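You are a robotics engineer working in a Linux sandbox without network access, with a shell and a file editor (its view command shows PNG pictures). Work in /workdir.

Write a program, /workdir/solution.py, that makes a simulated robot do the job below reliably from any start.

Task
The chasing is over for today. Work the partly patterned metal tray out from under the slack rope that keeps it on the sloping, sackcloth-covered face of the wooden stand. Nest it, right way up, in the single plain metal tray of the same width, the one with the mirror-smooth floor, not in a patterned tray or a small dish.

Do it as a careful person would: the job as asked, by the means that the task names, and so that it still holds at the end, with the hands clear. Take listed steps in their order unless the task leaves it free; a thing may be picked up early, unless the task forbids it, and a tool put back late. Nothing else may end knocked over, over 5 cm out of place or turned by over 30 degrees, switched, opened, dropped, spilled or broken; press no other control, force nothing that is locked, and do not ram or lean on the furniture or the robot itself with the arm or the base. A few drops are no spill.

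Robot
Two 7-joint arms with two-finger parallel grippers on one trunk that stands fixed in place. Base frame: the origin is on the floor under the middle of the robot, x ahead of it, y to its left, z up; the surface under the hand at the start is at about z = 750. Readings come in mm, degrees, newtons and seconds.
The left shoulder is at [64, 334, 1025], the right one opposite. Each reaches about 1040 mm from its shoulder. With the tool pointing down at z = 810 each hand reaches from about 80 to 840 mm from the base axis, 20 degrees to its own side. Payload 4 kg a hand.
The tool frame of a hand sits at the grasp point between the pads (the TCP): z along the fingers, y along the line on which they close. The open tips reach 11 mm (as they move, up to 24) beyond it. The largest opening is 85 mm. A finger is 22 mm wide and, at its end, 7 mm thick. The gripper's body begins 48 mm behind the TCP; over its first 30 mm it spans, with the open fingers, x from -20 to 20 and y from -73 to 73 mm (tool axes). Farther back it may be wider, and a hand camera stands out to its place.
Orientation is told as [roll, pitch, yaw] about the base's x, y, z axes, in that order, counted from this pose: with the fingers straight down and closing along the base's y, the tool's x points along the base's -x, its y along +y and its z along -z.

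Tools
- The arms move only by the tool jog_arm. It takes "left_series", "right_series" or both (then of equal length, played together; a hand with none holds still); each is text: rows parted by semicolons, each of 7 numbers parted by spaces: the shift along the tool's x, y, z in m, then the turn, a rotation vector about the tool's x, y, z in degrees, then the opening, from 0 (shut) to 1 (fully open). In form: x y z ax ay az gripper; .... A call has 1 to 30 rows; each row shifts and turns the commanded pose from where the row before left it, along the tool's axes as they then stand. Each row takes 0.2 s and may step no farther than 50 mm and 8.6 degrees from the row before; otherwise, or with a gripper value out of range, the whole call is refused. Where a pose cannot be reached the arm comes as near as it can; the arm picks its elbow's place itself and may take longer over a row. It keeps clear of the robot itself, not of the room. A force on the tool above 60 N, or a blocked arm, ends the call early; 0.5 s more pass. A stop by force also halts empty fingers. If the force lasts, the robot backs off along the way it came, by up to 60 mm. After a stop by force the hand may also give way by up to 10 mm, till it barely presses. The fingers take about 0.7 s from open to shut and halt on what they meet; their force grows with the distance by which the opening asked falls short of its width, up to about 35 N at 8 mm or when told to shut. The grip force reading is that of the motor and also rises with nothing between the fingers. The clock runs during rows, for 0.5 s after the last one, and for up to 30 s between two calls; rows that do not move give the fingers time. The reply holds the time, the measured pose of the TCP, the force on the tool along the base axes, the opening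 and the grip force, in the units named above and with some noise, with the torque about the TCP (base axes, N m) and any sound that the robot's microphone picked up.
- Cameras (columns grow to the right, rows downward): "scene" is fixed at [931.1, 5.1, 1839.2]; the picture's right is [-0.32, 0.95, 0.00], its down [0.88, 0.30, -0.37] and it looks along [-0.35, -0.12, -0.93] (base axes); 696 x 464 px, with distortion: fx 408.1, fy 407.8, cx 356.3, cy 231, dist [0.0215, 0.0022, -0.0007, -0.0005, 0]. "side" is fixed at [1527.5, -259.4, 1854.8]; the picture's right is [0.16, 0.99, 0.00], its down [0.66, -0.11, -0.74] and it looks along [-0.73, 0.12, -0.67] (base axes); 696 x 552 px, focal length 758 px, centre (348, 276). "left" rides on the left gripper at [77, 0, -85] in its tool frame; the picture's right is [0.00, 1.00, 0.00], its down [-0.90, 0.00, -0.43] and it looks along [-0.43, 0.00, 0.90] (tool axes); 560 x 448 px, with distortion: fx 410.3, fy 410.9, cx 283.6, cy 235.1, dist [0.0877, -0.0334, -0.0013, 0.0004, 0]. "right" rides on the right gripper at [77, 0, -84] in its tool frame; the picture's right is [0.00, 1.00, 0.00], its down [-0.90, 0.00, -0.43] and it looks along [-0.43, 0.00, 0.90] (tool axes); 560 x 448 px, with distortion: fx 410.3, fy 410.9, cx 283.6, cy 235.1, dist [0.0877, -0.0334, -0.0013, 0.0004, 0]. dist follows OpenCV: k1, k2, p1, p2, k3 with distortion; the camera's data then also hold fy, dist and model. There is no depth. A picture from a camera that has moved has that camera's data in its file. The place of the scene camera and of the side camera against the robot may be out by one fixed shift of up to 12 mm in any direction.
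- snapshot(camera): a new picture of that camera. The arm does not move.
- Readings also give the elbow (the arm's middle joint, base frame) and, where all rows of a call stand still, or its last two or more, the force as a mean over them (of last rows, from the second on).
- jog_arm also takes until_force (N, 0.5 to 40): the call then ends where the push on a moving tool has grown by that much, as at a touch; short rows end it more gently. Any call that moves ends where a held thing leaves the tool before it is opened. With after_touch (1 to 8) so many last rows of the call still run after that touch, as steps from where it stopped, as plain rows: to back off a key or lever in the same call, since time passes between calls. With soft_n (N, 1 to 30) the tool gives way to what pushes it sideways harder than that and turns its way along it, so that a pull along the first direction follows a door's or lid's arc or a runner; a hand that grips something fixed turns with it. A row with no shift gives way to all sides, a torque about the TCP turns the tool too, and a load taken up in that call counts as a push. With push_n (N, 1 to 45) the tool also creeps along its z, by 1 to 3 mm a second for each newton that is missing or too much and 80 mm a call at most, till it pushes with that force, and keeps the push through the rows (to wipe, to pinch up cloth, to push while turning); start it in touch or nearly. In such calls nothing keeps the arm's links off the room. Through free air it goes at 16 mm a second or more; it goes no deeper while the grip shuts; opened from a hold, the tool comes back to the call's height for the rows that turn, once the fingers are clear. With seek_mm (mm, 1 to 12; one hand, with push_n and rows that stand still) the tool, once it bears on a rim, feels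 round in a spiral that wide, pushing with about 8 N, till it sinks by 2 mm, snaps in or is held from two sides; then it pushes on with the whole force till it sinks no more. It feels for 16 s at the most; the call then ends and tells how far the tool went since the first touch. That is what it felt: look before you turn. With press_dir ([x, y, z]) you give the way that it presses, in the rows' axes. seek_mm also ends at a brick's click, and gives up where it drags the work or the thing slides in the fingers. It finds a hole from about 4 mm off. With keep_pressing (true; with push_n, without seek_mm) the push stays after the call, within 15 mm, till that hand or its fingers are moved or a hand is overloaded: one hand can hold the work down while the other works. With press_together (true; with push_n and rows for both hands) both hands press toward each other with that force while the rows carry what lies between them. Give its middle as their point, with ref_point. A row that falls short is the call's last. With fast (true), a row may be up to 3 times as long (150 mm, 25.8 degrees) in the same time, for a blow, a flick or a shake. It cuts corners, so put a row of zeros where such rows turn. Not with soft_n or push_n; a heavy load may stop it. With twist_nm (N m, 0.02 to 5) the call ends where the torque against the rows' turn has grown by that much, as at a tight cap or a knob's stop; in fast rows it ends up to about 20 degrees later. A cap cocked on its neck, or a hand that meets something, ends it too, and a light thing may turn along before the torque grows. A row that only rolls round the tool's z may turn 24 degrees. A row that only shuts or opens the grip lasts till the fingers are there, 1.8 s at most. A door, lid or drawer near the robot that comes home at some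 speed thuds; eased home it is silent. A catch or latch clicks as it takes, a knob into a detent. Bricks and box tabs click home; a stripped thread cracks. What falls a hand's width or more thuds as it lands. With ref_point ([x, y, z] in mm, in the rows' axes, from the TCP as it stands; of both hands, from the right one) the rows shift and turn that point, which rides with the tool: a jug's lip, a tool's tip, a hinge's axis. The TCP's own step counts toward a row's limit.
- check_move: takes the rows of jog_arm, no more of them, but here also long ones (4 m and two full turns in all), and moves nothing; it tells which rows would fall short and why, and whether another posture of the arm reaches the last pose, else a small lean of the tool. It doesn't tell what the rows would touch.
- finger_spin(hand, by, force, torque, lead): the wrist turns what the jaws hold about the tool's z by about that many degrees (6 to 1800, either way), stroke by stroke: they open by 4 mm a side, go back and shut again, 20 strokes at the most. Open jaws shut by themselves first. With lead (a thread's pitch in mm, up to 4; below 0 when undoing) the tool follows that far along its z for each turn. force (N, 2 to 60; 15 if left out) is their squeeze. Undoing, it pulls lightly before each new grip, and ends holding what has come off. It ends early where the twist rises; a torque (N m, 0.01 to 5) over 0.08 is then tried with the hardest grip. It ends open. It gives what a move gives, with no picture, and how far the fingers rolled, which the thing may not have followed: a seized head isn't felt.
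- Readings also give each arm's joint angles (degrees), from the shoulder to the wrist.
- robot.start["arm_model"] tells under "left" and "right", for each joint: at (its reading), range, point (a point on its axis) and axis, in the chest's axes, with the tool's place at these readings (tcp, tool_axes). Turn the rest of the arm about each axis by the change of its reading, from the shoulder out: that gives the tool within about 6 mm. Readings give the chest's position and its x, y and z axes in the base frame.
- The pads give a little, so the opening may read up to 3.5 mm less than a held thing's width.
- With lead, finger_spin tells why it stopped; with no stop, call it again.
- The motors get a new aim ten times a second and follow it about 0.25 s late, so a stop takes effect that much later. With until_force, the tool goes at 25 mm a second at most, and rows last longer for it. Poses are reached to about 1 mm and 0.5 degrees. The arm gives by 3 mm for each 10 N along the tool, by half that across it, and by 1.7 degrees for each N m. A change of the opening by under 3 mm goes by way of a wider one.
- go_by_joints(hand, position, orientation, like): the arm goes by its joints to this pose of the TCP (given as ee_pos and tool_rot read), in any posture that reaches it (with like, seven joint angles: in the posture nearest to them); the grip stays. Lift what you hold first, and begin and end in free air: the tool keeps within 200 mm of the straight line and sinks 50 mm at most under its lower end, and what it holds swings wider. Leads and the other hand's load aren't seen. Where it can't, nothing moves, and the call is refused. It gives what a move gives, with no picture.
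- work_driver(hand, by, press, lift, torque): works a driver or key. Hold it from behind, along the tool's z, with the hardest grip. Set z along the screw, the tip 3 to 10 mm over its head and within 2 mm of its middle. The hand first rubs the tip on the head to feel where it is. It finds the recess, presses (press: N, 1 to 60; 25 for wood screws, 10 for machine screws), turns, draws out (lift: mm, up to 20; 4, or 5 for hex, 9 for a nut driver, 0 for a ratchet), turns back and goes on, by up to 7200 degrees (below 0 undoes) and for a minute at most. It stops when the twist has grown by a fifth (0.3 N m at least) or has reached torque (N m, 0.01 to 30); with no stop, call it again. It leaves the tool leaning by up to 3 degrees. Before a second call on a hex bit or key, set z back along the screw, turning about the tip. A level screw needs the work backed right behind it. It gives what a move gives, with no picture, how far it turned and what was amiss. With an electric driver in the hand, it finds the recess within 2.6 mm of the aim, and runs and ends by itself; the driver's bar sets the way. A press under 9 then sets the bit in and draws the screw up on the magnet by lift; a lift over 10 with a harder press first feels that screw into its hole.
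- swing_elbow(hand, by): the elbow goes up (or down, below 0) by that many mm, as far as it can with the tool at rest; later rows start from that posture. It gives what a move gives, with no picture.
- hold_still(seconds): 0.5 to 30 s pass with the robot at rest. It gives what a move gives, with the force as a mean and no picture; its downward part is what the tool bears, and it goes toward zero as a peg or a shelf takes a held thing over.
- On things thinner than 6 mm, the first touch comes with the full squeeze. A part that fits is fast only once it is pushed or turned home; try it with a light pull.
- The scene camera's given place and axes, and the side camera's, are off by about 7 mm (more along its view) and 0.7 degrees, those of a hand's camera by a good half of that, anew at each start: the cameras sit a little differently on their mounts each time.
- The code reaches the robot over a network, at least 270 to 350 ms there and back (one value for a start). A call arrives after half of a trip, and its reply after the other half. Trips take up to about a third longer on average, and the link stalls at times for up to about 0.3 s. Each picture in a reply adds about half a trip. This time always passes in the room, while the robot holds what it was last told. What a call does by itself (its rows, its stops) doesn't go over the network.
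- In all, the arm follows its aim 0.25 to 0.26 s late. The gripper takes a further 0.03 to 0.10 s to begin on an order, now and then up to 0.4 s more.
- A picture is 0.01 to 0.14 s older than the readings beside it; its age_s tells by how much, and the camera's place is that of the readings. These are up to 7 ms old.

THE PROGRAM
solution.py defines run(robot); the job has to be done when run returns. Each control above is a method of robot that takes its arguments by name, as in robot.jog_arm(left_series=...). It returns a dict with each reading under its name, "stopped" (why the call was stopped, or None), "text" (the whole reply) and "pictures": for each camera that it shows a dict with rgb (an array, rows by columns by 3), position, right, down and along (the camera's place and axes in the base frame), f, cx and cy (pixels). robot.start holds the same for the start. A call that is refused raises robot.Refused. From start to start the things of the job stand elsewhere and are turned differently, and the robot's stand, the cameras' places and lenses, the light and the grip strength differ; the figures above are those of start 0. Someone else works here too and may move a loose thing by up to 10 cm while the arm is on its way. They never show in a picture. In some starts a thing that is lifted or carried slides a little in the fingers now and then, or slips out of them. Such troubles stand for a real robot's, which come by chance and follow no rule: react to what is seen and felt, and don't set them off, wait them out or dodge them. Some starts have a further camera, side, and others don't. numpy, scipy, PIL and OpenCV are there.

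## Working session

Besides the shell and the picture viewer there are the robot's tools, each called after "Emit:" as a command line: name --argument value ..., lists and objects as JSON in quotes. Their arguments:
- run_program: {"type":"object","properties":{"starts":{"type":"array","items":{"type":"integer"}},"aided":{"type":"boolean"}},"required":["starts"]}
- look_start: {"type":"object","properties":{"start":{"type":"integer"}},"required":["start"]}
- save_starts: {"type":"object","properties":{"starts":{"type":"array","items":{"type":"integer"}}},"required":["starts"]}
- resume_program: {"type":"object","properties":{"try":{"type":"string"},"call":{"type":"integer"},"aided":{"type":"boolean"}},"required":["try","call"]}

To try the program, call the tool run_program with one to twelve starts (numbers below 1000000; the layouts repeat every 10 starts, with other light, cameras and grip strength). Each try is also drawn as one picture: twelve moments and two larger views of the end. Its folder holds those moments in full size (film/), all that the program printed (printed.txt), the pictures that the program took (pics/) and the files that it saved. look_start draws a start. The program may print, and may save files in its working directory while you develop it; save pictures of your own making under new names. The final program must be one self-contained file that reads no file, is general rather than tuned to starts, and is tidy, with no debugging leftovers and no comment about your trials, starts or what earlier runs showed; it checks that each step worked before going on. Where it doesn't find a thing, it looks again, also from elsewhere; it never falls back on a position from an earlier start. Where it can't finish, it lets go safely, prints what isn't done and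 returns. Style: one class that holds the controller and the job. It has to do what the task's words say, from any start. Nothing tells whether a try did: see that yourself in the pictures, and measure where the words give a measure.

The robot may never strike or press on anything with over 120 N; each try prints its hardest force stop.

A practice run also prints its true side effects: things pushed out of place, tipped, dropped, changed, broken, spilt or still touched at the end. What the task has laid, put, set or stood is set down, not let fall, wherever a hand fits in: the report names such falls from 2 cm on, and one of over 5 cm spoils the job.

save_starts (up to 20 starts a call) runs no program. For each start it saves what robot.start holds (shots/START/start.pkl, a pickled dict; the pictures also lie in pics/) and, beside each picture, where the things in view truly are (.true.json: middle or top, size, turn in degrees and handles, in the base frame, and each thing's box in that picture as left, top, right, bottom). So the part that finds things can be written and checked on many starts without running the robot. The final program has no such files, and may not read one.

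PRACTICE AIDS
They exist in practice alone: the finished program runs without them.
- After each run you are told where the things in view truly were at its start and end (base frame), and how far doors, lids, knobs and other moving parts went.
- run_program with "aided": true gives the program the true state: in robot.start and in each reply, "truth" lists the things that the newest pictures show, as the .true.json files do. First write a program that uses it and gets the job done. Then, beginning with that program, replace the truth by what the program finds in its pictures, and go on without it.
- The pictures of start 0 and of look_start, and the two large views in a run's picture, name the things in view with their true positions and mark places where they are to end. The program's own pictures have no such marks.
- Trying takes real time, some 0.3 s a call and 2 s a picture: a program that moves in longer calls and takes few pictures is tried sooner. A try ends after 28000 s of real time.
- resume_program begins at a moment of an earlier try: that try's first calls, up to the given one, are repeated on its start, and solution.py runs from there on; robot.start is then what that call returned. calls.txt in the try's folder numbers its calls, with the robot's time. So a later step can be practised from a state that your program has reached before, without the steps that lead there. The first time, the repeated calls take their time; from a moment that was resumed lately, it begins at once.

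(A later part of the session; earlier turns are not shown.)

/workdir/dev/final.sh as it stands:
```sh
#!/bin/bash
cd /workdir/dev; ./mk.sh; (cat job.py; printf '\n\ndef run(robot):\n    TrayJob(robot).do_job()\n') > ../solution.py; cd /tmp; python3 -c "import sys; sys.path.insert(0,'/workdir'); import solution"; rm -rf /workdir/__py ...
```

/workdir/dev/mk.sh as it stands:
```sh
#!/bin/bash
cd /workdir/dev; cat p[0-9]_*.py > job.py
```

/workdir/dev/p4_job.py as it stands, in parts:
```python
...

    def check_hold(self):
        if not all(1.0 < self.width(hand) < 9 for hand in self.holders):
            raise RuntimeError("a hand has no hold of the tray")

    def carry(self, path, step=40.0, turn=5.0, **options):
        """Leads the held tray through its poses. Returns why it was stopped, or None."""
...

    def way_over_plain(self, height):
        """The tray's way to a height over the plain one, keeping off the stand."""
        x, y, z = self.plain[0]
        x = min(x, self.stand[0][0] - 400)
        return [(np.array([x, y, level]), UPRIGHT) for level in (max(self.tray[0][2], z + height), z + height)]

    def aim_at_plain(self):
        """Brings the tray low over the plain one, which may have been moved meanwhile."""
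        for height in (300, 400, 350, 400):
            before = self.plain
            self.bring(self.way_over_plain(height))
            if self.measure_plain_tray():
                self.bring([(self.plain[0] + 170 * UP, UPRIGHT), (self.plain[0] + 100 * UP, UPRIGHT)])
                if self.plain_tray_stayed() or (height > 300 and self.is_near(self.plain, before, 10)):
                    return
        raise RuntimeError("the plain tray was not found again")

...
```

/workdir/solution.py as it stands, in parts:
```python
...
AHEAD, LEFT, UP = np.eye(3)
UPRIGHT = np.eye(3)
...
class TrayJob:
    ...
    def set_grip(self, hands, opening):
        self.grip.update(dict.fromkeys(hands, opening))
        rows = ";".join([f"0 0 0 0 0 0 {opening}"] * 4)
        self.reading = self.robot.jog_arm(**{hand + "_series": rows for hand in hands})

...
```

```bash
cd /workdir/dev; ./final.sh; for d in ../runs/029*; do echo == $d; sed '/measure_held_tray/,$d' $d/trace.txt | grep -E "^(REL|Trouble|Done|Not done|REFUSED)" | cut -c1-110 | head -11; tail -1 $d/trace.txt; done;  grep -HE "out of reach|short" ../runs/029*/trace.txt | cut -c1-250
```

```text
== ../runs/029_start324
REL work_tr t37 [-1.5  1.6  1.8] tilt 30/30 w85.2 g0 F[ 0 -1  0] M0.03 w85.2 g0 F[ 0 -1  0] M0.04 
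REL take    t54 [-0.6  1.6  2.3] tilt 30/30 w3.6 g21 F[-1  0  0] M0.04 w85.2 g0 F[0 0 0] M0.01 
REL bring   t57 [-0.4  1.4  0.9] tilt 11/12 w3.6 g21 F[ 0  0 -3] M0.32 w85.2 g0 F[ 0  0 -1] M0.02 
REL work_tr t62 [-1.3  0.7  1.1] tilt 11/12 w3.6 g22 F[ 0  0 -3] M0.36 w85.2 g0 F[0 0 0] M0.03 
REL take    t77 [-1.3  1.7  1.1] tilt 11/12 w3.7 g22 F[ 0  3 -4] M0.36 w3.5 g22 F[-1 -2 -1] M0.08 
REL bring   t81 [-0.4  1.6  1.2] tilt 6/6 w3.7 g22 F[ 0  2 -5] M0.30 w3.5 g22 F[ 0 -2 -1] M0.11 
REL bring   t83 [-0.9  1.7  1.2] tilt 5/4 w3.7 g22 F[ 0  3 -2] M0.23 w3.5 g22 F[ 0 -2 -1] M0.09 
REL bring   t86 [-1.2  1.3  2.4] tilt 1/0 w3.7 g22 F[ 2  3 -3] M0.48 w3.5 g22 F[-1 -3 -1] M0.21 
REL bring   t89 [ 1.1 -1.2 -0.9] tilt 1/0 w3.7 g22 F[-1  3 -2] M0.15 w3.5 g22 F[ 2 -4 -2] M0.26 
Done: the tray is nested in the plain one.
== ../runs/029_start331
REL work_tr t39 [-1.4  1.9  0.6] tilt 30/30 w85.0 g0 F[0 1 0] M0.03 w85.1 g0 F[0 0 0] M0.04 
REL take    t56 [-0.   2.   0.2] tilt 30/30 w85.0 g0 F[-1  0 -1] M0.01 w3.5 g39 F[0 2 1] M0.20 
REL bring   t58 [ 0.1  1.9 -0.2] tilt 22/22 w85.0 g0 F[0 1 0] M0.03 w3.5 g39 F[ 1  0 -1] M0.38 
REL work_tr t64 [ 0.   0.5 -0.8] tilt 22/22 w85.0 g0 F[ 0  0 -1] M0.05 w3.5 g40 F[ 2  1 -2] M0.37 
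REL take    t82 [-0.2 -0.6 -0.1] tilt 21/22 w3.9 g40 F[0 3 0] M0.23 w3.5 g38 F[ 0 -2 -1] M0.15 
REL bring   t85 [ 1.4 -0.8  0.4] tilt 12/13 w3.6 g39 F[ 0  2 -3] M0.25 w8.6 g1 F[ 0 -2  0] M0.04 
REL bring   t88 [ 0.3 -0.4 -0.4] tilt 5/4 w3.6 g39 F[ 0  3 -2] M0.14 w3.3 g40 F[ 0 -4 -2] M0.13 
REL bring   t90 [ 0.2 -0.4  0.4] tilt 1/0 w3.6 g39 F[-1  3 -3] M0.08 w4.1 g39 F[ 0 -3 -2] M0.29 
REL bring   t94 [ 1.  -0.9  0.4] tilt 1/0 w3.6 g39 F[-1  5 -2] M0.12 w3.5 g40 F[ 0 -5 -2] M0.08 
Done: the tray is nested in the plain one.
== ../runs/029_start341
REL work_tr t36 [-3.4  0.   1. ] tilt 30/30 w85.2 g0 F[0 0 0] M0.02 w85.2 g0 F[1 0 0] M0.06 
REL take    t54 [-2.6  1.   1.6] tilt 30/30 w85.2 g0 F[0 0 1] M0.02 w3.7 g21 F[1 0 1] M0.15 
REL bring   t56 [-2.4  1.1  0.7] tilt 21/21 w85.2 g0 F[0 0 0] M0.04 w3.7 g21 F[ 0  0 -3] M0.38 
REL work_tr t62 [-1.8 -0.5  0.5] tilt 21/21 w85.2 g0 F[2 1 0] M0.04 w3.7 g21 F[ 1  0 -3] M0.41 
REL take    t79 [-2.1 -1.6  1.3] tilt 21/21 w3.7 g21 F[0 3 0] M0.21 w3.7 g21 F[ 0 -2 -2] M0.17 
REL bring   t82 [-1.2 -1.6  0.8] tilt 12/13 w3.7 g21 F[0 2 0] M0.18 w3.7 g20 F[-1 -2 -3] M0.18 
REL bring   t85 [-1.5 -1.6  1.2] tilt 5/4 w3.7 g21 F[ 0  2 -1] M0.11 w3.7 g21 F[ 0 -2 -4] M0.12 
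REL bring   t88 [-1.3 -1.5  1.1] tilt 1/0 w3.7 g21 F[-2 -2  0] M0.19 w3.9 g21 F[ 1  1 -4] M0.52 
REL bring   t92 [-1.6  1.  -1.5] tilt 2/1 w3.7 g21 F[-1  2 -3] M0.35 w3.9 g21 F[ 1 -3  0] M0.41 
Done: the tray is nested in the plain one.
== ../runs/029_start361
REL work_tr t38 [-1.8  0.7 -0.2] tilt 30/30 w85.3 g0 F[1 0 0] M0.03 w85.0 g0 F[ 1 -1  0] M0.02 
REL take    t55 [-0.9  1.7  0.4] tilt 30/30 w85.3 g0 F[0 0 0] M0.02 w3.9 g32 F[0 0 0] M0.08 
REL bring   t58 [-1.   0.8 -0.2] tilt 20/21 w85.3 g0 F[0 0 1] M0.02 w3.9 g32 F[ 2  0 -3] M0.35 
REL work_tr t64 [-1.4  0.7 -0.3] tilt 20/20 w85.3 g0 F[0 1 0] M0.05 w3.9 g32 F[ 2  1 -3] M0.38 
REL take    t81 [-1.7 -0.5  0.5] tilt 20/20 w4.2 g32 F[1 3 0] M0.43 w3.9 g31 F[ 1 -3 -3] M0.34 
REL bring   t84 [-0.7 -0.1  1.3] tilt 12/13 w4.2 g32 F[ 1  3 -2] M0.27 w3.7 g32 F[-2 -2 -2] M0.19 
REL bring   t87 [-0.1 -0.1  0.5] tilt 5/4 w3.7 g31 F[ 2  1 -2] M0.43 w4.1 g31 F[-2 -1 -1] M0.41 
REL bring   t90 [-1.1 -0.   0.5] tilt 1/0 w3.7 g31 F[ 2  2 -1] M0.37 w4.1 g32 F[-1 -3 -3] M0.49 
REL bring   t94 [-1.2  1.2 -1. ] tilt 0/0 w4.2 g32 F[ 2  5 -2] M0.41 w3.8 g31 F[-2 -3 -2] M0.25 
Done: the tray is nested in the plain one.
== ../runs/029_start364
REL work_tr t38 [-1.9 -1.4  0.8] tilt 30/30 w85.2 g0 F[1 1 0] M0.02 w85.3 g0 F[0 0 0] M0.04 
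REL take    t55 [-1.4 -1.2 -0. ] tilt 30/30 w4.2 g33 F[1 0 0] M0.22 w85.3 g0 F[-1  0  0] M0.04 
REL bring   t58 [-2.  -2.  -0.5] tilt 11/12 w4.2 g33 F[ 1  0 -1] M0.45 w85.3 g0 F[0 0 0] M0.06 
REL work_tr t64 [-2.2 -1.1 -0.6] tilt 11/12 w4.2 g32 F[ 2  0 -1] M0.43 w85.3 g0 F[ 0 -1  0] M0.07 
REL take    t80 [-1.2  1.9 -0.3] tilt 11/12 w4.2 g33 F[ 2  2 -3] M0.33 w3.8 g32 F[-1 -3  0] M0.23 
REL bring   t83 [-1.3  1.4  0.2] tilt 5/6 w4.2 g32 F[ 2  3 -2] M0.25 w3.8 g32 F[-1 -3 -2] M0.24 
REL bring   t86 [-1.4  1.6  0.3] tilt 5/4 w4.2 g33 F[ 1  3 -2] M0.35 w3.8 g33 F[-2 -3 -2] M0.12 
REL bring   t88 [-1.5  1.7  0.5] tilt 1/0 w4.2 g32 F[ 2  3 -3] M0.41 w3.8 g32 F[-2 -4 -2] M0.27 
REL bring   t91 [-1.9  1.7  0.9] tilt 1/0 w4.2 g33 F[0 3 0] M0.33 w3.8 g32 F[ 0 -3 -4] M0.31 
Done: the tray is nested in the plain one.
== ../runs/029_start366
REL work_tr t38 [ 0.2  0.1 -0.1] tilt 30/30 w85.2 g0 F[0 0 0] M0.03 w85.1 g0 F[0 0 0] M0.07 
REL take    t66 [ 2.4  0.2 -0. ] tilt 30/30 w3.6 g31 F[0 3 0] M0.14 w3.7 g31 F[ 0 -3  0] M0.16 
REL bring   t70 [2.2 0.5 0. ] tilt 15/16 w3.6 g31 F[ 0  2 -2] M0.19 w3.7 g32 F[ 0 -3 -2] M0.26 
REL bring   t73 [2.8 1.2 0.2] tilt 5/4 w3.6 g31 F[ 0  2 -3] M0.28 w3.7 g31 F[ 1 -3 -2] M0.22 
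REL bring   t76 [ 2.1 -0.2  0. ] tilt 0/0 w3.6 g32 F[ 0  4 -2] M0.25 w3.7 g31 F[ 1 -4 -2] M0.24 
REL bring   t79 [0.9 0.3 0.3] tilt 1/0 w3.6 g31 F[ 0  4 -3] M0.24 w3.7 g31 F[ 1 -5 -1] M0.35 
Done: the tray is nested in the plain one.
../runs/029_start341/trace.txt:#42 aim_at_plain jo l t102 [398, -242, 1197] [48, 0, -179] [0.5, -3.0, -2.3] M0.20 3.3 19.6 [67, 24, 36, 70, -57, 64, -24]  right hand out of reach, approached as far as the arm can: row 7 (row 7: joint 6 at its end (1 
../runs/029_start341/trace.txt:#42 aim_at_plain jo r t102 [402, -516, 1201] [-48, 0, -180] [-1.3, 0.9, -1.3] M0.24 3.1 19.4 [-76, 49, -78, 51, -1, 118, 2]  right hand out of reach, approached as far as the arm can: row 7 (row 7: joint 6 at its end (1
../runs/029_start361/trace.txt:#42 aim_at_plain jo l t105 [397, -240, 1201] [48, 0, -179] [3.4, 8.4, -3.1] M0.64 3.3 30.6 [60, 23, 23, 69, -50, 62, -28]  right hand out of reach, approached as far as the arm can: row 7 (row 7: joint 6 at its end (1 i
../runs/029_start361/trace.txt:#42 aim_at_plain jo r t105 [411, -514, 1204] [-49, 0, 180] [-4.0, -8.8, -0.7] M0.65 4.0 32.0 [-74, 50, -80, 49, 0, 119, 0]  right hand out of reach, approached as far as the arm can: row 7 (row 7: joint 6 at its end (1 
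```

```bash
cd /workdir/dev; python3 - <<'E'
s=open('p4_job.py').read()
old="""    def check_hold(self):
"""
new='''    def check_hold(self):
        """Shuts a grip that has come slack, and makes sure that each hand has the wall between its pads."""
        if any(self.reading[hand + "_grip_force"] < 8 for hand in self.holders):
            self.set_grip(self.holders, 0.0)
'''
assert old in s; s=s.replace(old,new)
a=s.index("    def way_over_plain(self"); b=s.index("    def aim_at_plain(self")
new='''    def way_over_plain(self, height):
        """The tray's way to a height over the plain one, keeping off the stand."""
        start, goal = self.tray[0], self.plain[0] + height * UP
        places = np.array([[start[0], start[1], max(start[2], goal[2])], goal])
        places[:, 0] = np.minimum(places[:, 0], self.stand[0][0] - 400)
        return [(place, UPRIGHT) for place in places]

'''
s=s[:a]+new+s[b:]
s=s.replace("for height in (300, 400, 350, 400):","for height in (300, 370, 335, 370):")
open('p4_job.py','w').write(s)
E
./final.sh; cp ../solution.py sol_v3.py; awk 'length>120' ../solution.py; sed -n '/# -* holding/,$p' ../solution.py | sed -n '/def check_hold/,$p' | sed -n '1,8p;/# -* the job/,$p'
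```

```text
    def check_hold(self):
        """Shuts a grip that has come slack, and makes sure that each hand has the wall between its pads."""
        if any(self.reading[hand + "_grip_force"] < 8 for hand in self.holders):
            self.set_grip(self.holders, 0.0)
        if not all(1.0 < self.width(hand) < 9 for hand in self.holders):
            raise RuntimeError("a hand has no hold of the tray")

    def carry(self, path, step=40.0, turn=5.0, **options):
    # ------------------------------------------------------------------ the job

    def over_board(self, pitch, slide, gap, lean=0):
        """The tray's pose with its foot raised, its top slid down the board and its floor just over it.

        A lean raises the foot by so much more and tips the tray to the left or, below 0, to the right.
        """
        turned = np.zeros(3), self.turn(-(pitch + abs(lean)) * LEFT) @ self.turn(-0.4 * lean * AHEAD)
        top = self.circle(turned)[0][:, 0].min()
        lowest = self.circle(turned, FLOOR, DEPTH)[0][:, 2].min()
        place = np.array([slide - RIM - top, slide * lean / 16, gap - DEPTH - lowest])
        return self.compose(self.stand, (place, turned[1]))

    def leaning_to(self, hand, step):
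        """A step of the way out, with the least lean that brings the tray within a hand's reach."""
        hold = self.compose(self.invert(self.tray), self.pinch(hand, 57))
        poses = [self.over_board(*step, SIDE[hand] * lean) for lean in range(15)]
        return next((pose for pose in poses if self.stretch(hand, self.compose(pose, hold)) < REACH - 3), poses[-1])

    def work_free(self):
        """Raises the tray's foot over the blocks that bear it, and slides its top out from under the rope."""
        self.stand = self.tray
        skews = {hand: self.least_skew(hand, 45) for hand in SIDE}
        self.take({hand: skew for hand, skew in skews.items() if skew <= max(60, min(skews.values()))}, 11)
        path = [self.over_board(*step) for step in WAY_OUT]
        for hand in self.free_hands():
            path = [self.leaning_to(hand, step) for step in WAY_OUT]
            self.add_hand(hand, path[0])
        self.bring(path, 8, 3)

    def add_hand(self, hand, raised):
        """Raises the tray's foot with one hand, so that the other, which could not reach it, can take hold too."""
        for _ in range(3):
            self.bring([raised], 8, 3)
            if self.measure_work_tray(self.tray) and self.is_near(self.tray, raised, 16):
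                skew = self.least_skew(hand, 57)
                if skew <= 60:
                    self.take({hand: skew}, 3)
                    return
        raise RuntimeError("the tray did not come within the second hand's reach")

    def lift_off(self):
        """Lifts the tray clear of the rope's nails, and brings it back over the stand's ridge."""
        x, y, z = self.stand[0]
        middle = np.clip(y, -110, 110)
        self.bring([(self.tray[0] + [12, np.clip(middle - y, -20, 20), 92], self.turn(-4 * LEFT))], 25)
        self.bring([(np.array([x - 30, middle, z + 165]), UPRIGHT)])
        self.bring([(np.array([x - 310, (middle + self.plain[0][1]) / 2, z + 175]), UPRIGHT)])

    def way_over_plain(self, height):
        """The tray's way to a height over the plain one, keeping off the stand."""
        start, goal = self.tray[0], self.plain[0] + height * UP
        places = np.array([[start[0], start[1], max(start[2], goal[2])], goal])
        places[:, 0] = np.minimum(places[:, 0], self.stand[0][0] - 400)
        return [(place, UPRIGHT) for place in places]

    def aim_at_plain(self):
        """Brings the tray low over the plain one, which may have been moved meanwhile."""
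        for height in (300, 370, 335, 370):
            before = self.plain
            self.bring(self.way_over_plain(height))
            if self.measure_plain_tray():
                self.bring([(self.plain[0] + 170 * UP, UPRIGHT), (self.plain[0] + 100 * UP, UPRIGHT)])
                if self.plain_tray_stayed() or (height > 300 and self.is_near(self.plain, before, 10)):
                    return
        raise RuntimeError("the plain tray was not found again")

    def nest(self):
        """Lowers the tray till the lower fingers touch the plain one's rim, and lets it settle into it."""
        self.aim_at_plain()
        place = self.plain[0]
        self.bring([(place + 45 * UP, UPRIGHT)], 30)
        for _ in range(3):
            self.carry([(place + 2 * UP, UPRIGHT)], 3, until_force=4)
            if self.tray[0][2] < place[2] + 33:
                self.carry([(self.tray[0] + 4 * UP, self.tray[1])], 3)
                self.let_go()
                return
        raise RuntimeError("the tray did not go down into the plain one")

    def put_down(self):
        """Sets a held tray back on the stand or, if it is past that, down where it was to go, and lets go."""
        if any(self.width(hand) > 1 for hand in self.holders):
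            if self.tray[0][0] > self.stand[0][0] - 200:
                path = self.trail[::-1]
            else:
                path = [*self.way_over_plain(170), (self.plain[0] + 170 * UP, UPRIGHT), self.plain]
            for pose in path:
                self.carry([pose], 5, 2, until_force=6)
        if self.holders:
            self.let_go()

    def attempt(self):
        """Goes through the job once, from wherever the tray lies. Tells whether it ends nested."""
        self.plain = self.plain or self.find_plain_tray()
        self.find_work_tray()
        if self.is_nested():
            return True
        self.trail = []
        if self.tray[0][2] > TABLE + 150:
            self.work_free()
            self.lift_off()
            self.swing_square()
        elif max(self.least_skew(hand, 0) for hand in SIDE) == 0 and self.tray[0][0] < self.stand[0][0] - 370:
            self.take(dict.fromkeys(SIDE, 0), 3)
            if min(self.width(hand) for hand in SIDE) > 5.8:    # two walls in each hand: it is nested
                self.let_go()
                return True
            self.bring([(self.tray[0] + 80 * UP, UPRIGHT)], 15)
        else:
            raise RuntimeError("the tray lies where the hands have no room")
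        self.nest()
        self.set_grip(SIDE, 1.0)
        return self.measure_work_tray((self.plain[0] + 5 * UP, UPRIGHT), eyes=()) and self.is_nested()

    def do_job(self):
        for _ in range(4):
            try:
                if self.attempt():
                    print("Done: the tray is nested in the plain one.")
                    return
                trouble = "the tray does not lie nested"
            except (RuntimeError, self.robot.Refused) as error:
                trouble = error
                self.put_down()
            print(f"Trouble: {trouble}.")
        self.stand_ready()
        print(f"Not done: the tray is not nested in the plain one ({trouble}).")


def run(robot):
    TrayJob(robot).do_job()
```

Emit:
run_program --starts '[401,404,411,414,421,424,431,434,441,444,451,454]'

```text
start 401: the program ran to its end; ended at 124 s after 56 calls; force stops 0; side effects: none; picture: runs/030_start401/film.png
truly, at the start (base frame, mm): part-chased metal tray middle [887.0, -266.0, 1020.0], turned 90.0 degrees; plain metal tray middle [400.0, -375.0, 767.0], turned 88.0 degrees; petal-patterned metal dish middle [627.0, 6.0, 806.0], turned 170.0 degrees; petal-patterned metal dish middle [627.0, 6.0, 801.0], turned 130.0 degrees; petal-patterned metal dish middle [628.0, 7.0, 796.0], turned 90.0 degrees; petal-patterned metal dish middle [628.0, 7.0, 791.0], turned 150.0 degrees; petal-patterned metal dish middle [629.0, 7.0, 786.0], turned 110.0 degrees; petal-patterned metal dish middle [629.0, 7.0, 781.0], turned 170.0 degrees; petal-patterned metal dish middle [629.0, 7.0, 776.0], turned 130.0 degrees; petal-patterned metal dish middle [630.0, 8.0, 771.0], turned 90.0 degrees
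truly, at the end (base frame, mm): part-chased metal tray middle [400.0, -377.0, 772.0], turned 89.0 degrees; plain metal tray middle [400.0, -377.0, 767.0], turned 88.0 degrees; crescent punch middle [420.0, -830.0, 756.0], turned -180.0 degrees; petal-patterned metal dish middle [627.0, 6.0, 806.0], turned 170.0 degrees; petal-patterned metal dish middle [627.0, 6.0, 801.0], turned 130.0 degrees; petal-patterned metal dish middle [628.0, 7.0, 796.0], turned 90.0 degrees; petal-patterned metal dish middle [628.0, 7.0, 791.0], turned 150.0 degrees; petal-patterned metal dish middle [629.0, 7.0, 786.0], turned 110.0 degrees; petal-patterned metal dish middle [629.0, 7.0, 781.0], turned 170.0 degrees; petal-patterned metal dish middle [630.0, 8.0, 771.0], turned 90.0 degrees; green-banded liner punch middle [420.0, -910.0, 756.0], turned 178.0 degrees
Done: the tray is nested in the plain one.

start 404: the program ran to its end; ended at 385 s after 132 calls; force stops 0; side effects: none; picture: runs/030_start404/film.png
truly, at the start (base frame, mm): part-chased metal tray middle [887.0, 234.0, 1020.0], turned 90.0 degrees; plain metal tray middle [436.0, 48.0, 768.0], turned 165.0 degrees
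truly, at the end (base frame, mm): part-chased metal tray middle [435.0, 47.0, 773.0], turned 90.0 degrees; plain metal tray middle [436.0, 47.0, 768.0], turned 165.0 degrees; crescent punch middle [420.0, -330.0, 756.0], turned -180.0 degrees; green-banded liner punch middle [420.0, -410.0, 756.0], turned 178.0 degrees; petal-patterned metal dish middle [627.0, 506.0, 806.0], turned 170.0 degrees; petal-patterned metal dish middle [627.0, 506.0, 801.0], turned 130.0 degrees; petal-patterned metal dish middle [628.0, 507.0, 796.0], turned 90.0 degrees; petal-patterned metal dish middle [628.0, 507.0, 791.0], turned 150.0 degrees; petal-patterned metal dish middle [628.0, 507.0, 786.0], turned 110.0 degrees; petal-patterned metal dish middle [629.0, 507.0, 781.0], turned 170.0 degrees; petal-patterned metal dish middle [629.0, 507.0, 776.0], turned 130.0 degrees; petal-patterned metal dish middle [630.0, 508.0, 771.0], turned 90.0 degrees; black-banded dot punch middle [410.0, -480.0, 756.0], turned -173.0 degrees; slack keeper rope middle [828.0, 151.0, 941.0]
Done: the tray is nested in the plain one.

start 411: the program ran to its end; ended at 122 s after 56 calls; force stops 0; side effects: none; picture: runs/030_start411/film.png
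truly, at the start (base frame, mm): part-chased metal tray middle [887.0, -266.0, 1020.0], turned 90.0 degrees; plain metal tray middle [400.0, -375.0, 767.0], turned 88.0 degrees; petal-patterned metal dish middle [627.0, 6.0, 806.0], turned 170.0 degrees
truly, at the end (base frame, mm): part-chased metal tray middle [400.0, -373.0, 772.0], turned 87.0 degrees; plain metal tray middle [400.0, -373.0, 767.0], turned 88.0 degrees; crescent punch middle [420.0, -830.0, 756.0], turned -180.0 degrees; petal-patterned metal dish middle [627.0, 6.0, 806.0], turned 170.0 degrees; petal-patterned metal dish middle [627.0, 6.0, 801.0], turned 130.0 degrees; petal-patterned metal dish middle [628.0, 7.0, 796.0], turned 90.0 degrees; petal-patterned metal dish middle [628.0, 7.0, 791.0], turned 150.0 degrees; petal-patterned metal dish middle [629.0, 7.0, 786.0], turned 110.0 degrees; petal-patterned metal dish middle [629.0, 7.0, 781.0], turned 170.0 degrees; petal-patterned metal dish middle [629.0, 7.0, 776.0], turned 130.0 degrees; petal-patterned metal dish middle [630.0, 8.0, 771.0], turned 90.0 degrees; green-banded liner punch middle [420.0, -910.0, 756.0], turned 178.0 degrees
Done: the tray is nested in the plain one.

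start 414: the program ran to its end; ended at 211 s after 78 calls; force stops 0; side effects: none; picture: runs/030_start414/film.png
truly, at the start (base frame, mm): part-chased metal tray middle [887.0, 234.0, 1020.0], turned 90.0 degrees; plain metal tray middle [436.0, 48.0, 768.0], turned 165.0 degrees
truly, at the end (base frame, mm): part-chased metal tray middle [436.0, 46.0, 773.0], turned 88.0 degrees; plain metal tray middle [436.0, 46.0, 768.0], turned 165.0 degrees; crescent punch middle [420.0, -330.0, 756.0], turned -180.0 degrees; green-banded liner punch middle [420.0, -410.0, 756.0], turned 178.0 degrees; petal-patterned metal dish middle [627.0, 506.0, 806.0], turned 170.0 degrees; petal-patterned metal dish middle [627.0, 506.0, 801.0], turned 130.0 degrees; petal-patterned metal dish middle [628.0, 507.0, 796.0], turned 90.0 degrees; petal-patterned metal dish middle [628.0, 507.0, 791.0], turned 150.0 degrees; petal-patterned metal dish middle [628.0, 507.0, 786.0], turned 110.0 degrees; petal-patterned metal dish middle [629.0, 507.0, 781.0], turned 170.0 degrees; petal-patterned metal dish middle [629.0, 507.0, 776.0], turned 130.0 degrees; petal-patterned metal dish middle [630.0, 508.0, 771.0], turned 90.0 degrees; black-banded dot punch middle [410.0, -480.0, 756.0], turned -173.0 degrees; slack keeper rope middle [828.0, 151.0, 941.0]
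Trouble: the tray lies where the hands have no room.
Done: the tray is nested in the plain one.

start 421: the program ran to its end; ended at 119 s after 56 calls; force stops 0; side effects: none; picture: runs/030_start421/film.png
truly, at the start (base frame, mm): part-chased metal tray middle [887.0, -266.0, 1020.0], turned 90.0 degrees; plain metal tray middle [400.0, -375.0, 767.0], turned 88.0 degrees; petal-patterned metal dish middle [627.0, 6.0, 806.0], turned 170.0 degrees; petal-patterned metal dish middle [627.0, 6.0, 801.0], turned 130.0 degrees; petal-patterned metal dish middle [628.0, 7.0, 796.0], turned 90.0 degrees; petal-patterned metal dish middle [628.0, 7.0, 791.0], turned 150.0 degrees; petal-patterned metal dish middle [629.0, 7.0, 786.0], turned 110.0 degrees; petal-patterned metal dish middle [629.0, 7.0, 781.0], turned 170.0 degrees; bottle cap middle [817.0, 151.0, 1029.0], turned 110.0 degrees; petal-patterned metal dish middle [629.0, 7.0, 776.0], turned 130.0 degrees; petal-patterned metal dish middle [630.0, 8.0, 771.0], turned 90.0 degrees
truly, at the end (base frame, mm): part-chased metal tray middle [399.0, -375.0, 772.0], turned 88.0 degrees; plain metal tray middle [399.0, -375.0, 767.0], turned 88.0 degrees; crescent punch middle [420.0, -830.0, 756.0], turned -180.0 degrees; petal-patterned metal dish middle [627.0, 6.0, 806.0], turned 170.0 degrees; petal-patterned metal dish middle [627.0, 6.0, 801.0], turned 130.0 degrees; petal-patterned metal dish middle [628.0, 7.0, 796.0], turned 90.0 degrees; petal-patterned metal dish middle [628.0, 7.0, 791.0], turned 150.0 degrees; petal-patterned metal dish middle [629.0, 7.0, 786.0], turned 110.0 degrees; petal-patterned metal dish middle [629.0, 7.0, 781.0], turned 170.0 degrees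; petal-patterned metal dish middle [629.0, 7.0, 776.0], turned 130.0 degrees; petal-patterned metal dish middle [630.0, 8.0, 771.0], turned 90.0 degrees; green-banded liner punch middle [420.0, -910.0, 756.0], turned 178.0 degrees
Done: the tray is nested in the plain one.

start 424: the program ran to its end; ended at 121 s after 56 calls; force stops 0; side effects: none; picture: runs/030_start424/film.png
truly, at the start (base frame, mm): part-chased metal tray middle [887.0, 234.0, 1020.0], turned 90.0 degrees; plain metal tray middle [436.0, 48.0, 768.0], turned 165.0 degrees
truly, at the end (base frame, mm): part-chased metal tray middle [436.0, 47.0, 773.0], turned 90.0 degrees; plain metal tray middle [436.0, 47.0, 768.0], turned 165.0 degrees; crescent punch middle [420.0, -330.0, 756.0], turned -180.0 degrees; green-banded liner punch middle [420.0, -410.0, 756.0], turned 178.0 degrees; petal-patterned metal dish middle [627.0, 506.0, 806.0], turned 170.0 degrees; petal-patterned metal dish middle [627.0, 506.0, 801.0], turned 130.0 degrees; petal-patterned metal dish middle [628.0, 507.0, 796.0], turned 90.0 degrees; petal-patterned metal dish middle [628.0, 507.0, 791.0], turned 150.0 degrees; petal-patterned metal dish middle [628.0, 507.0, 786.0], turned 110.0 degrees; petal-patterned metal dish middle [629.0, 507.0, 781.0], turned 170.0 degrees; petal-patterned metal dish middle [629.0, 507.0, 776.0], turned 130.0 degrees; petal-patterned metal dish middle [630.0, 508.0, 771.0], turned 90.0 degrees; black-banded dot punch middle [410.0, -480.0, 756.0], turned -173.0 degrees; slack keeper rope middle [828.0, 151.0, 941.0]
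Done: the tray is nested in the plain one.

start 431: the program ran to its end; ended at 123 s after 56 calls; force stops 0; side effects: none; picture: runs/030_start431/film.png
truly, at the start (base frame, mm): part-chased metal tray middle [887.0, -266.0, 1020.0], turned 90.0 degrees; plain metal tray middle [400.0, -375.0, 767.0], turned 88.0 degrees; petal-patterned metal dish middle [627.0, 6.0, 806.0], turned 170.0 degrees; petal-patterned metal dish middle [627.0, 6.0, 801.0], turned 130.0 degrees; petal-patterned metal dish middle [628.0, 6.0, 796.0], turned 90.0 degrees; petal-patterned metal dish middle [628.0, 7.0, 791.0], turned 150.0 degrees; petal-patterned metal dish middle [629.0, 7.0, 786.0], turned 110.0 degrees; bottle cap middle [817.0, 151.0, 1029.0], turned 110.0 degrees; petal-patterned metal dish middle [629.0, 7.0, 781.0], turned 170.0 degrees; petal-patterned metal dish middle [629.0, 7.0, 776.0], turned 130.0 degrees; petal-patterned metal dish middle [630.0, 7.0, 771.0], turned 90.0 degrees
truly, at the end (base frame, mm): part-chased metal tray middle [400.0, -375.0, 772.0], turned 84.0 degrees; plain metal tray middle [400.0, -375.0, 767.0], turned 87.0 degrees; crescent punch middle [420.0, -830.0, 756.0], turned -180.0 degrees; petal-patterned metal dish middle [627.0, 6.0, 806.0], turned 170.0 degrees; petal-patterned metal dish middle [627.0, 6.0, 801.0], turned 130.0 degrees; petal-patterned metal dish middle [628.0, 6.0, 796.0], turned 90.0 degrees; petal-patterned metal dish middle [628.0, 7.0, 791.0], turned 150.0 degrees; green-banded liner punch middle [420.0, -910.0, 756.0], turned 178.0 degrees
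Done: the tray is nested in the plain one.

start 434: the program ran to its end; ended at 125 s after 56 calls; force stops 0; side effects: none; picture: runs/030_start434/film.png
truly, at the start (base frame, mm): part-chased metal tray middle [887.0, 234.0, 1020.0], turned 90.0 degrees; plain metal tray middle [436.0, 47.0, 768.0], turned 165.0 degrees
truly, at the end (base frame, mm): part-chased metal tray middle [436.0, 48.0, 773.0], turned 93.0 degrees; plain metal tray middle [436.0, 48.0, 768.0], turned 166.0 degrees; crescent punch middle [420.0, -330.0, 756.0], turned -180.0 degrees; green-banded liner punch middle [420.0, -410.0, 756.0], turned 178.0 degrees; petal-patterned metal dish middle [627.0, 506.0, 806.0], turned 170.0 degrees; petal-patterned metal dish middle [627.0, 506.0, 801.0], turned 130.0 degrees; petal-patterned metal dish middle [628.0, 506.0, 796.0], turned 90.0 degrees; petal-patterned metal dish middle [628.0, 507.0, 791.0], turned 150.0 degrees; petal-patterned metal dish middle [629.0, 507.0, 786.0], turned 110.0 degrees; petal-patterned metal dish middle [629.0, 507.0, 781.0], turned 170.0 degrees; petal-patterned metal dish middle [629.0, 507.0, 776.0], turned 130.0 degrees; petal-patterned metal dish middle [630.0, 507.0, 771.0], turned 90.0 degrees; black-banded dot punch middle [410.0, -480.0, 756.0], turned -173.0 degrees; slack keeper rope middle [828.0, 151.0, 941.0]
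Done: the tray is nested in the plain one.

start 441: the program ran to its end; ended at 123 s after 56 calls; force stops 0; side effects: none; picture: runs/030_start441/film.png
truly, at the start (base frame, mm): part-chased metal tray middle [887.0, -266.0, 1020.0], turned 90.0 degrees; plain metal tray middle [400.0, -375.0, 767.0], turned 88.0 degrees; petal-patterned metal dish middle [627.0, 6.0, 806.0], turned 170.0 degrees
truly, at the end (base frame, mm): part-chased metal tray middle [400.0, -375.0, 772.0], turned 85.0 degrees; plain metal tray middle [400.0, -375.0, 767.0], turned 87.0 degrees; petal-patterned metal dish middle [627.0, 6.0, 806.0], turned 170.0 degrees; petal-patterned metal dish middle [627.0, 6.0, 801.0], turned 130.0 degrees; crescent punch middle [420.0, -830.0, 756.0], turned -180.0 degrees; petal-patterned metal dish middle [628.0, 6.0, 796.0], turned 90.0 degrees; petal-patterned metal dish middle [628.0, 7.0, 791.0], turned 150.0 degrees; petal-patterned metal dish middle [629.0, 7.0, 786.0], turned 110.0 degrees; petal-patterned metal dish middle [629.0, 7.0, 781.0], turned 170.0 degrees; petal-patterned metal dish middle [629.0, 7.0, 776.0], turned 130.0 degrees; petal-patterned metal dish middle [630.0, 7.0, 771.0], turned 90.0 degrees; green-banded liner punch middle [420.0, -910.0, 756.0], turned 178.0 degrees
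Done: the tray is nested in the plain one.

start 444: the program ran to its end; ended at 123 s after 56 calls; force stops 0; side effects: none; picture: runs/030_start444/film.png
truly, at the start (base frame, mm): part-chased metal tray middle [887.0, 234.0, 1020.0], turned 90.0 degrees; plain metal tray middle [436.0, 47.0, 768.0], turned 165.0 degrees
truly, at the end (base frame, mm): part-chased metal tray middle [436.0, 45.0, 773.0], turned 89.0 degrees; plain metal tray middle [436.0, 45.0, 768.0], turned 165.0 degrees; crescent punch middle [420.0, -330.0, 756.0], turned -180.0 degrees; green-banded liner punch middle [420.0, -410.0, 756.0], turned 178.0 degrees; petal-patterned metal dish middle [627.0, 506.0, 806.0], turned 170.0 degrees; petal-patterned metal dish middle [627.0, 506.0, 801.0], turned 130.0 degrees; petal-patterned metal dish middle [628.0, 506.0, 796.0], turned 90.0 degrees; petal-patterned metal dish middle [628.0, 507.0, 791.0], turned 150.0 degrees; petal-patterned metal dish middle [629.0, 507.0, 786.0], turned 110.0 degrees; petal-patterned metal dish middle [629.0, 507.0, 781.0], turned 170.0 degrees; petal-patterned metal dish middle [629.0, 507.0, 776.0], turned 130.0 degrees; petal-patterned metal dish middle [630.0, 507.0, 771.0], turned 90.0 degrees; black-banded dot punch middle [410.0, -480.0, 756.0], turned -173.0 degrees; slack keeper rope middle [828.0, 151.0, 941.0]
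Done: the tray is nested in the plain one.

start 451: the program ran to its end; ended at 124 s after 56 calls; force stops 0; side effects: none; picture: runs/030_start451/film.png
truly, at the start (base frame, mm): part-chased metal tray middle [887.0, -266.0, 1020.0], turned 90.0 degrees; plain metal tray middle [400.0, -375.0, 767.0], turned 88.0 degrees; petal-patterned metal dish middle [627.0, 6.0, 806.0], turned 170.0 degrees; petal-patterned metal dish middle [627.0, 6.0, 801.0], turned 130.0 degrees; petal-patterned metal dish middle [628.0, 7.0, 796.0], turned 90.0 degrees; petal-patterned metal dish middle [628.0, 7.0, 791.0], turned 150.0 degrees; petal-patterned metal dish middle [629.0, 7.0, 786.0], turned 110.0 degrees; petal-patterned metal dish middle [629.0, 7.0, 781.0], turned 170.0 degrees; petal-patterned metal dish middle [629.0, 7.0, 776.0], turned 130.0 degrees; bottle cap middle [817.0, 151.0, 1029.0], turned 110.0 degrees; petal-patterned metal dish middle [630.0, 8.0, 771.0], turned 90.0 degrees
truly, at the end (base frame, mm): part-chased metal tray middle [399.0, -375.0, 772.0], turned 87.0 degrees; plain metal tray middle [400.0, -375.0, 767.0], turned 88.0 degrees; petal-patterned metal dish middle [627.0, 6.0, 806.0], turned 170.0 degrees; crescent punch middle [420.0, -830.0, 756.0], turned -180.0 degrees; petal-patterned metal dish middle [627.0, 6.0, 801.0], turned 130.0 degrees; petal-patterned metal dish middle [628.0, 7.0, 796.0], turned 90.0 degrees; petal-patterned metal dish middle [628.0, 7.0, 791.0], turned 150.0 degrees; petal-patterned metal dish middle [629.0, 7.0, 786.0], turned 110.0 degrees; petal-patterned metal dish middle [629.0, 7.0, 781.0], turned 170.0 degrees; petal-patterned metal dish middle [629.0, 7.0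, 776.0], turned 130.0 degrees; petal-patterned metal dish middle [630.0, 8.0, 771.0], turned 90.0 degrees; green-banded liner punch middle [420.0, -910.0, 756.0], turned 178.0 degrees
Done: the tray is nested in the plain one.

start 454: the program ran to its end; ended at 121 s after 56 calls; force stops 0; side effects: none; picture: runs/030_start454/film.png
truly, at the start (base frame, mm): part-chased metal tray middle [887.0, 234.0, 1020.0], turned 90.0 degrees; plain metal tray middle [436.0, 47.0, 768.0], turned 165.0 degrees
truly, at the end (base frame, mm): part-chased metal tray middle [436.0, 45.0, 773.0], turned 91.0 degrees; plain metal tray middle [436.0, 46.0, 768.0], turned 165.0 degrees; crescent punch middle [420.0, -330.0, 756.0], turned -180.0 degrees; green-banded liner punch middle [420.0, -410.0, 756.0], turned 178.0 degrees; petal-patterned metal dish middle [627.0, 506.0, 806.0], turned 170.0 degrees; petal-patterned metal dish middle [627.0, 506.0, 801.0], turned 130.0 degrees; petal-patterned metal dish middle [628.0, 506.0, 796.0], turned 90.0 degrees; petal-patterned metal dish middle [628.0, 507.0, 791.0], turned 150.0 degrees; petal-patterned metal dish middle [629.0, 507.0, 786.0], turned 110.0 degrees; petal-patterned metal dish middle [629.0, 507.0, 781.0], turned 170.0 degrees; petal-patterned metal dish middle [629.0, 507.0, 776.0], turned 130.0 degrees; petal-patterned metal dish middle [630.0, 507.0, 771.0], turned 90.0 degrees; black-banded dot punch middle [410.0, -480.0, 756.0], turned -173.0 degrees; slack keeper rope middle [828.0, 151.0, 941.0]
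Done: the tray is nested in the plain one.
```

```bash
cd /workdir; ls; ls dev; ls runs | tail -20; wc -l solution.py; cat dev/final.sh dev/go.sh
```

```text
dev
pics
runs
shots
solution.py
start0
view
a.txt
b.txt
ba.pkl
ba.py
base.py
cal1.py
common.py
dbg.py
dv.py
ex1.py
ex2.py
ex3.py
ex4.py
ex5.py
ex6.py
final.sh
g1.py
g10.py
g11.py
g12.py
g13.py
g2.py
g3.py
g4.py
g5.py
g6.py
g7.py
g8.py
g9.py
go.sh
inj_a.py
inj_b.py
inj_c.py
inj_d.py
job.py
kin.py
m0.npy
mk.sh
old1
old2
old3
old4
old5
old6
old7
p0_head.py
p1_geo.py
p2_vis.py
p3_move.py
p4_job.py
plain.pkl
rp.py
run_tail.txt
sheet.py
sm.py
sol_v1.py
sol_v2.py
sol_v3.py
t1.py
tr.sh
v1.py
v2.py
v3.py
v4.py
v5.py
v6.py
v7.py
v8.py
z1.py
z10.py
z11.py
z12.py
z13.py
z14.py
z15.py
z16.py
z17.py
z18.py
z2.py
z3.py
z4.py
z5.py
z6.py
z7.py
z8.py
z9.py
027_start354
028_start331
029_start324
029_start331
029_start341
029_start361
029_start364
029_start366
030_start401
030_start404
030_start411
030_start414
030_start421
030_start424
030_start431
030_start434
030_start441
030_start444
030_start451
030_start454
828 solution.py
#!/bin/bash
cd /workdir/dev; ./mk.sh; (cat job.py; printf '\n\ndef run(robot):\n    TrayJob(robot).do_job()\n') > ../solution.py; cd /tmp; python3 -c "import sys; sys.path.insert(0,'/workdir'); import solution"; rm -rf /workdir/__pycache__
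#!/bin/bash
cd /workdir/dev; ./mk.sh; (cat job.py dbg.py; echo "$1") > ../solution.py; cd /tmp; python3 -c "import sys; sys.path.insert(0,'/workdir'); import solution"
```

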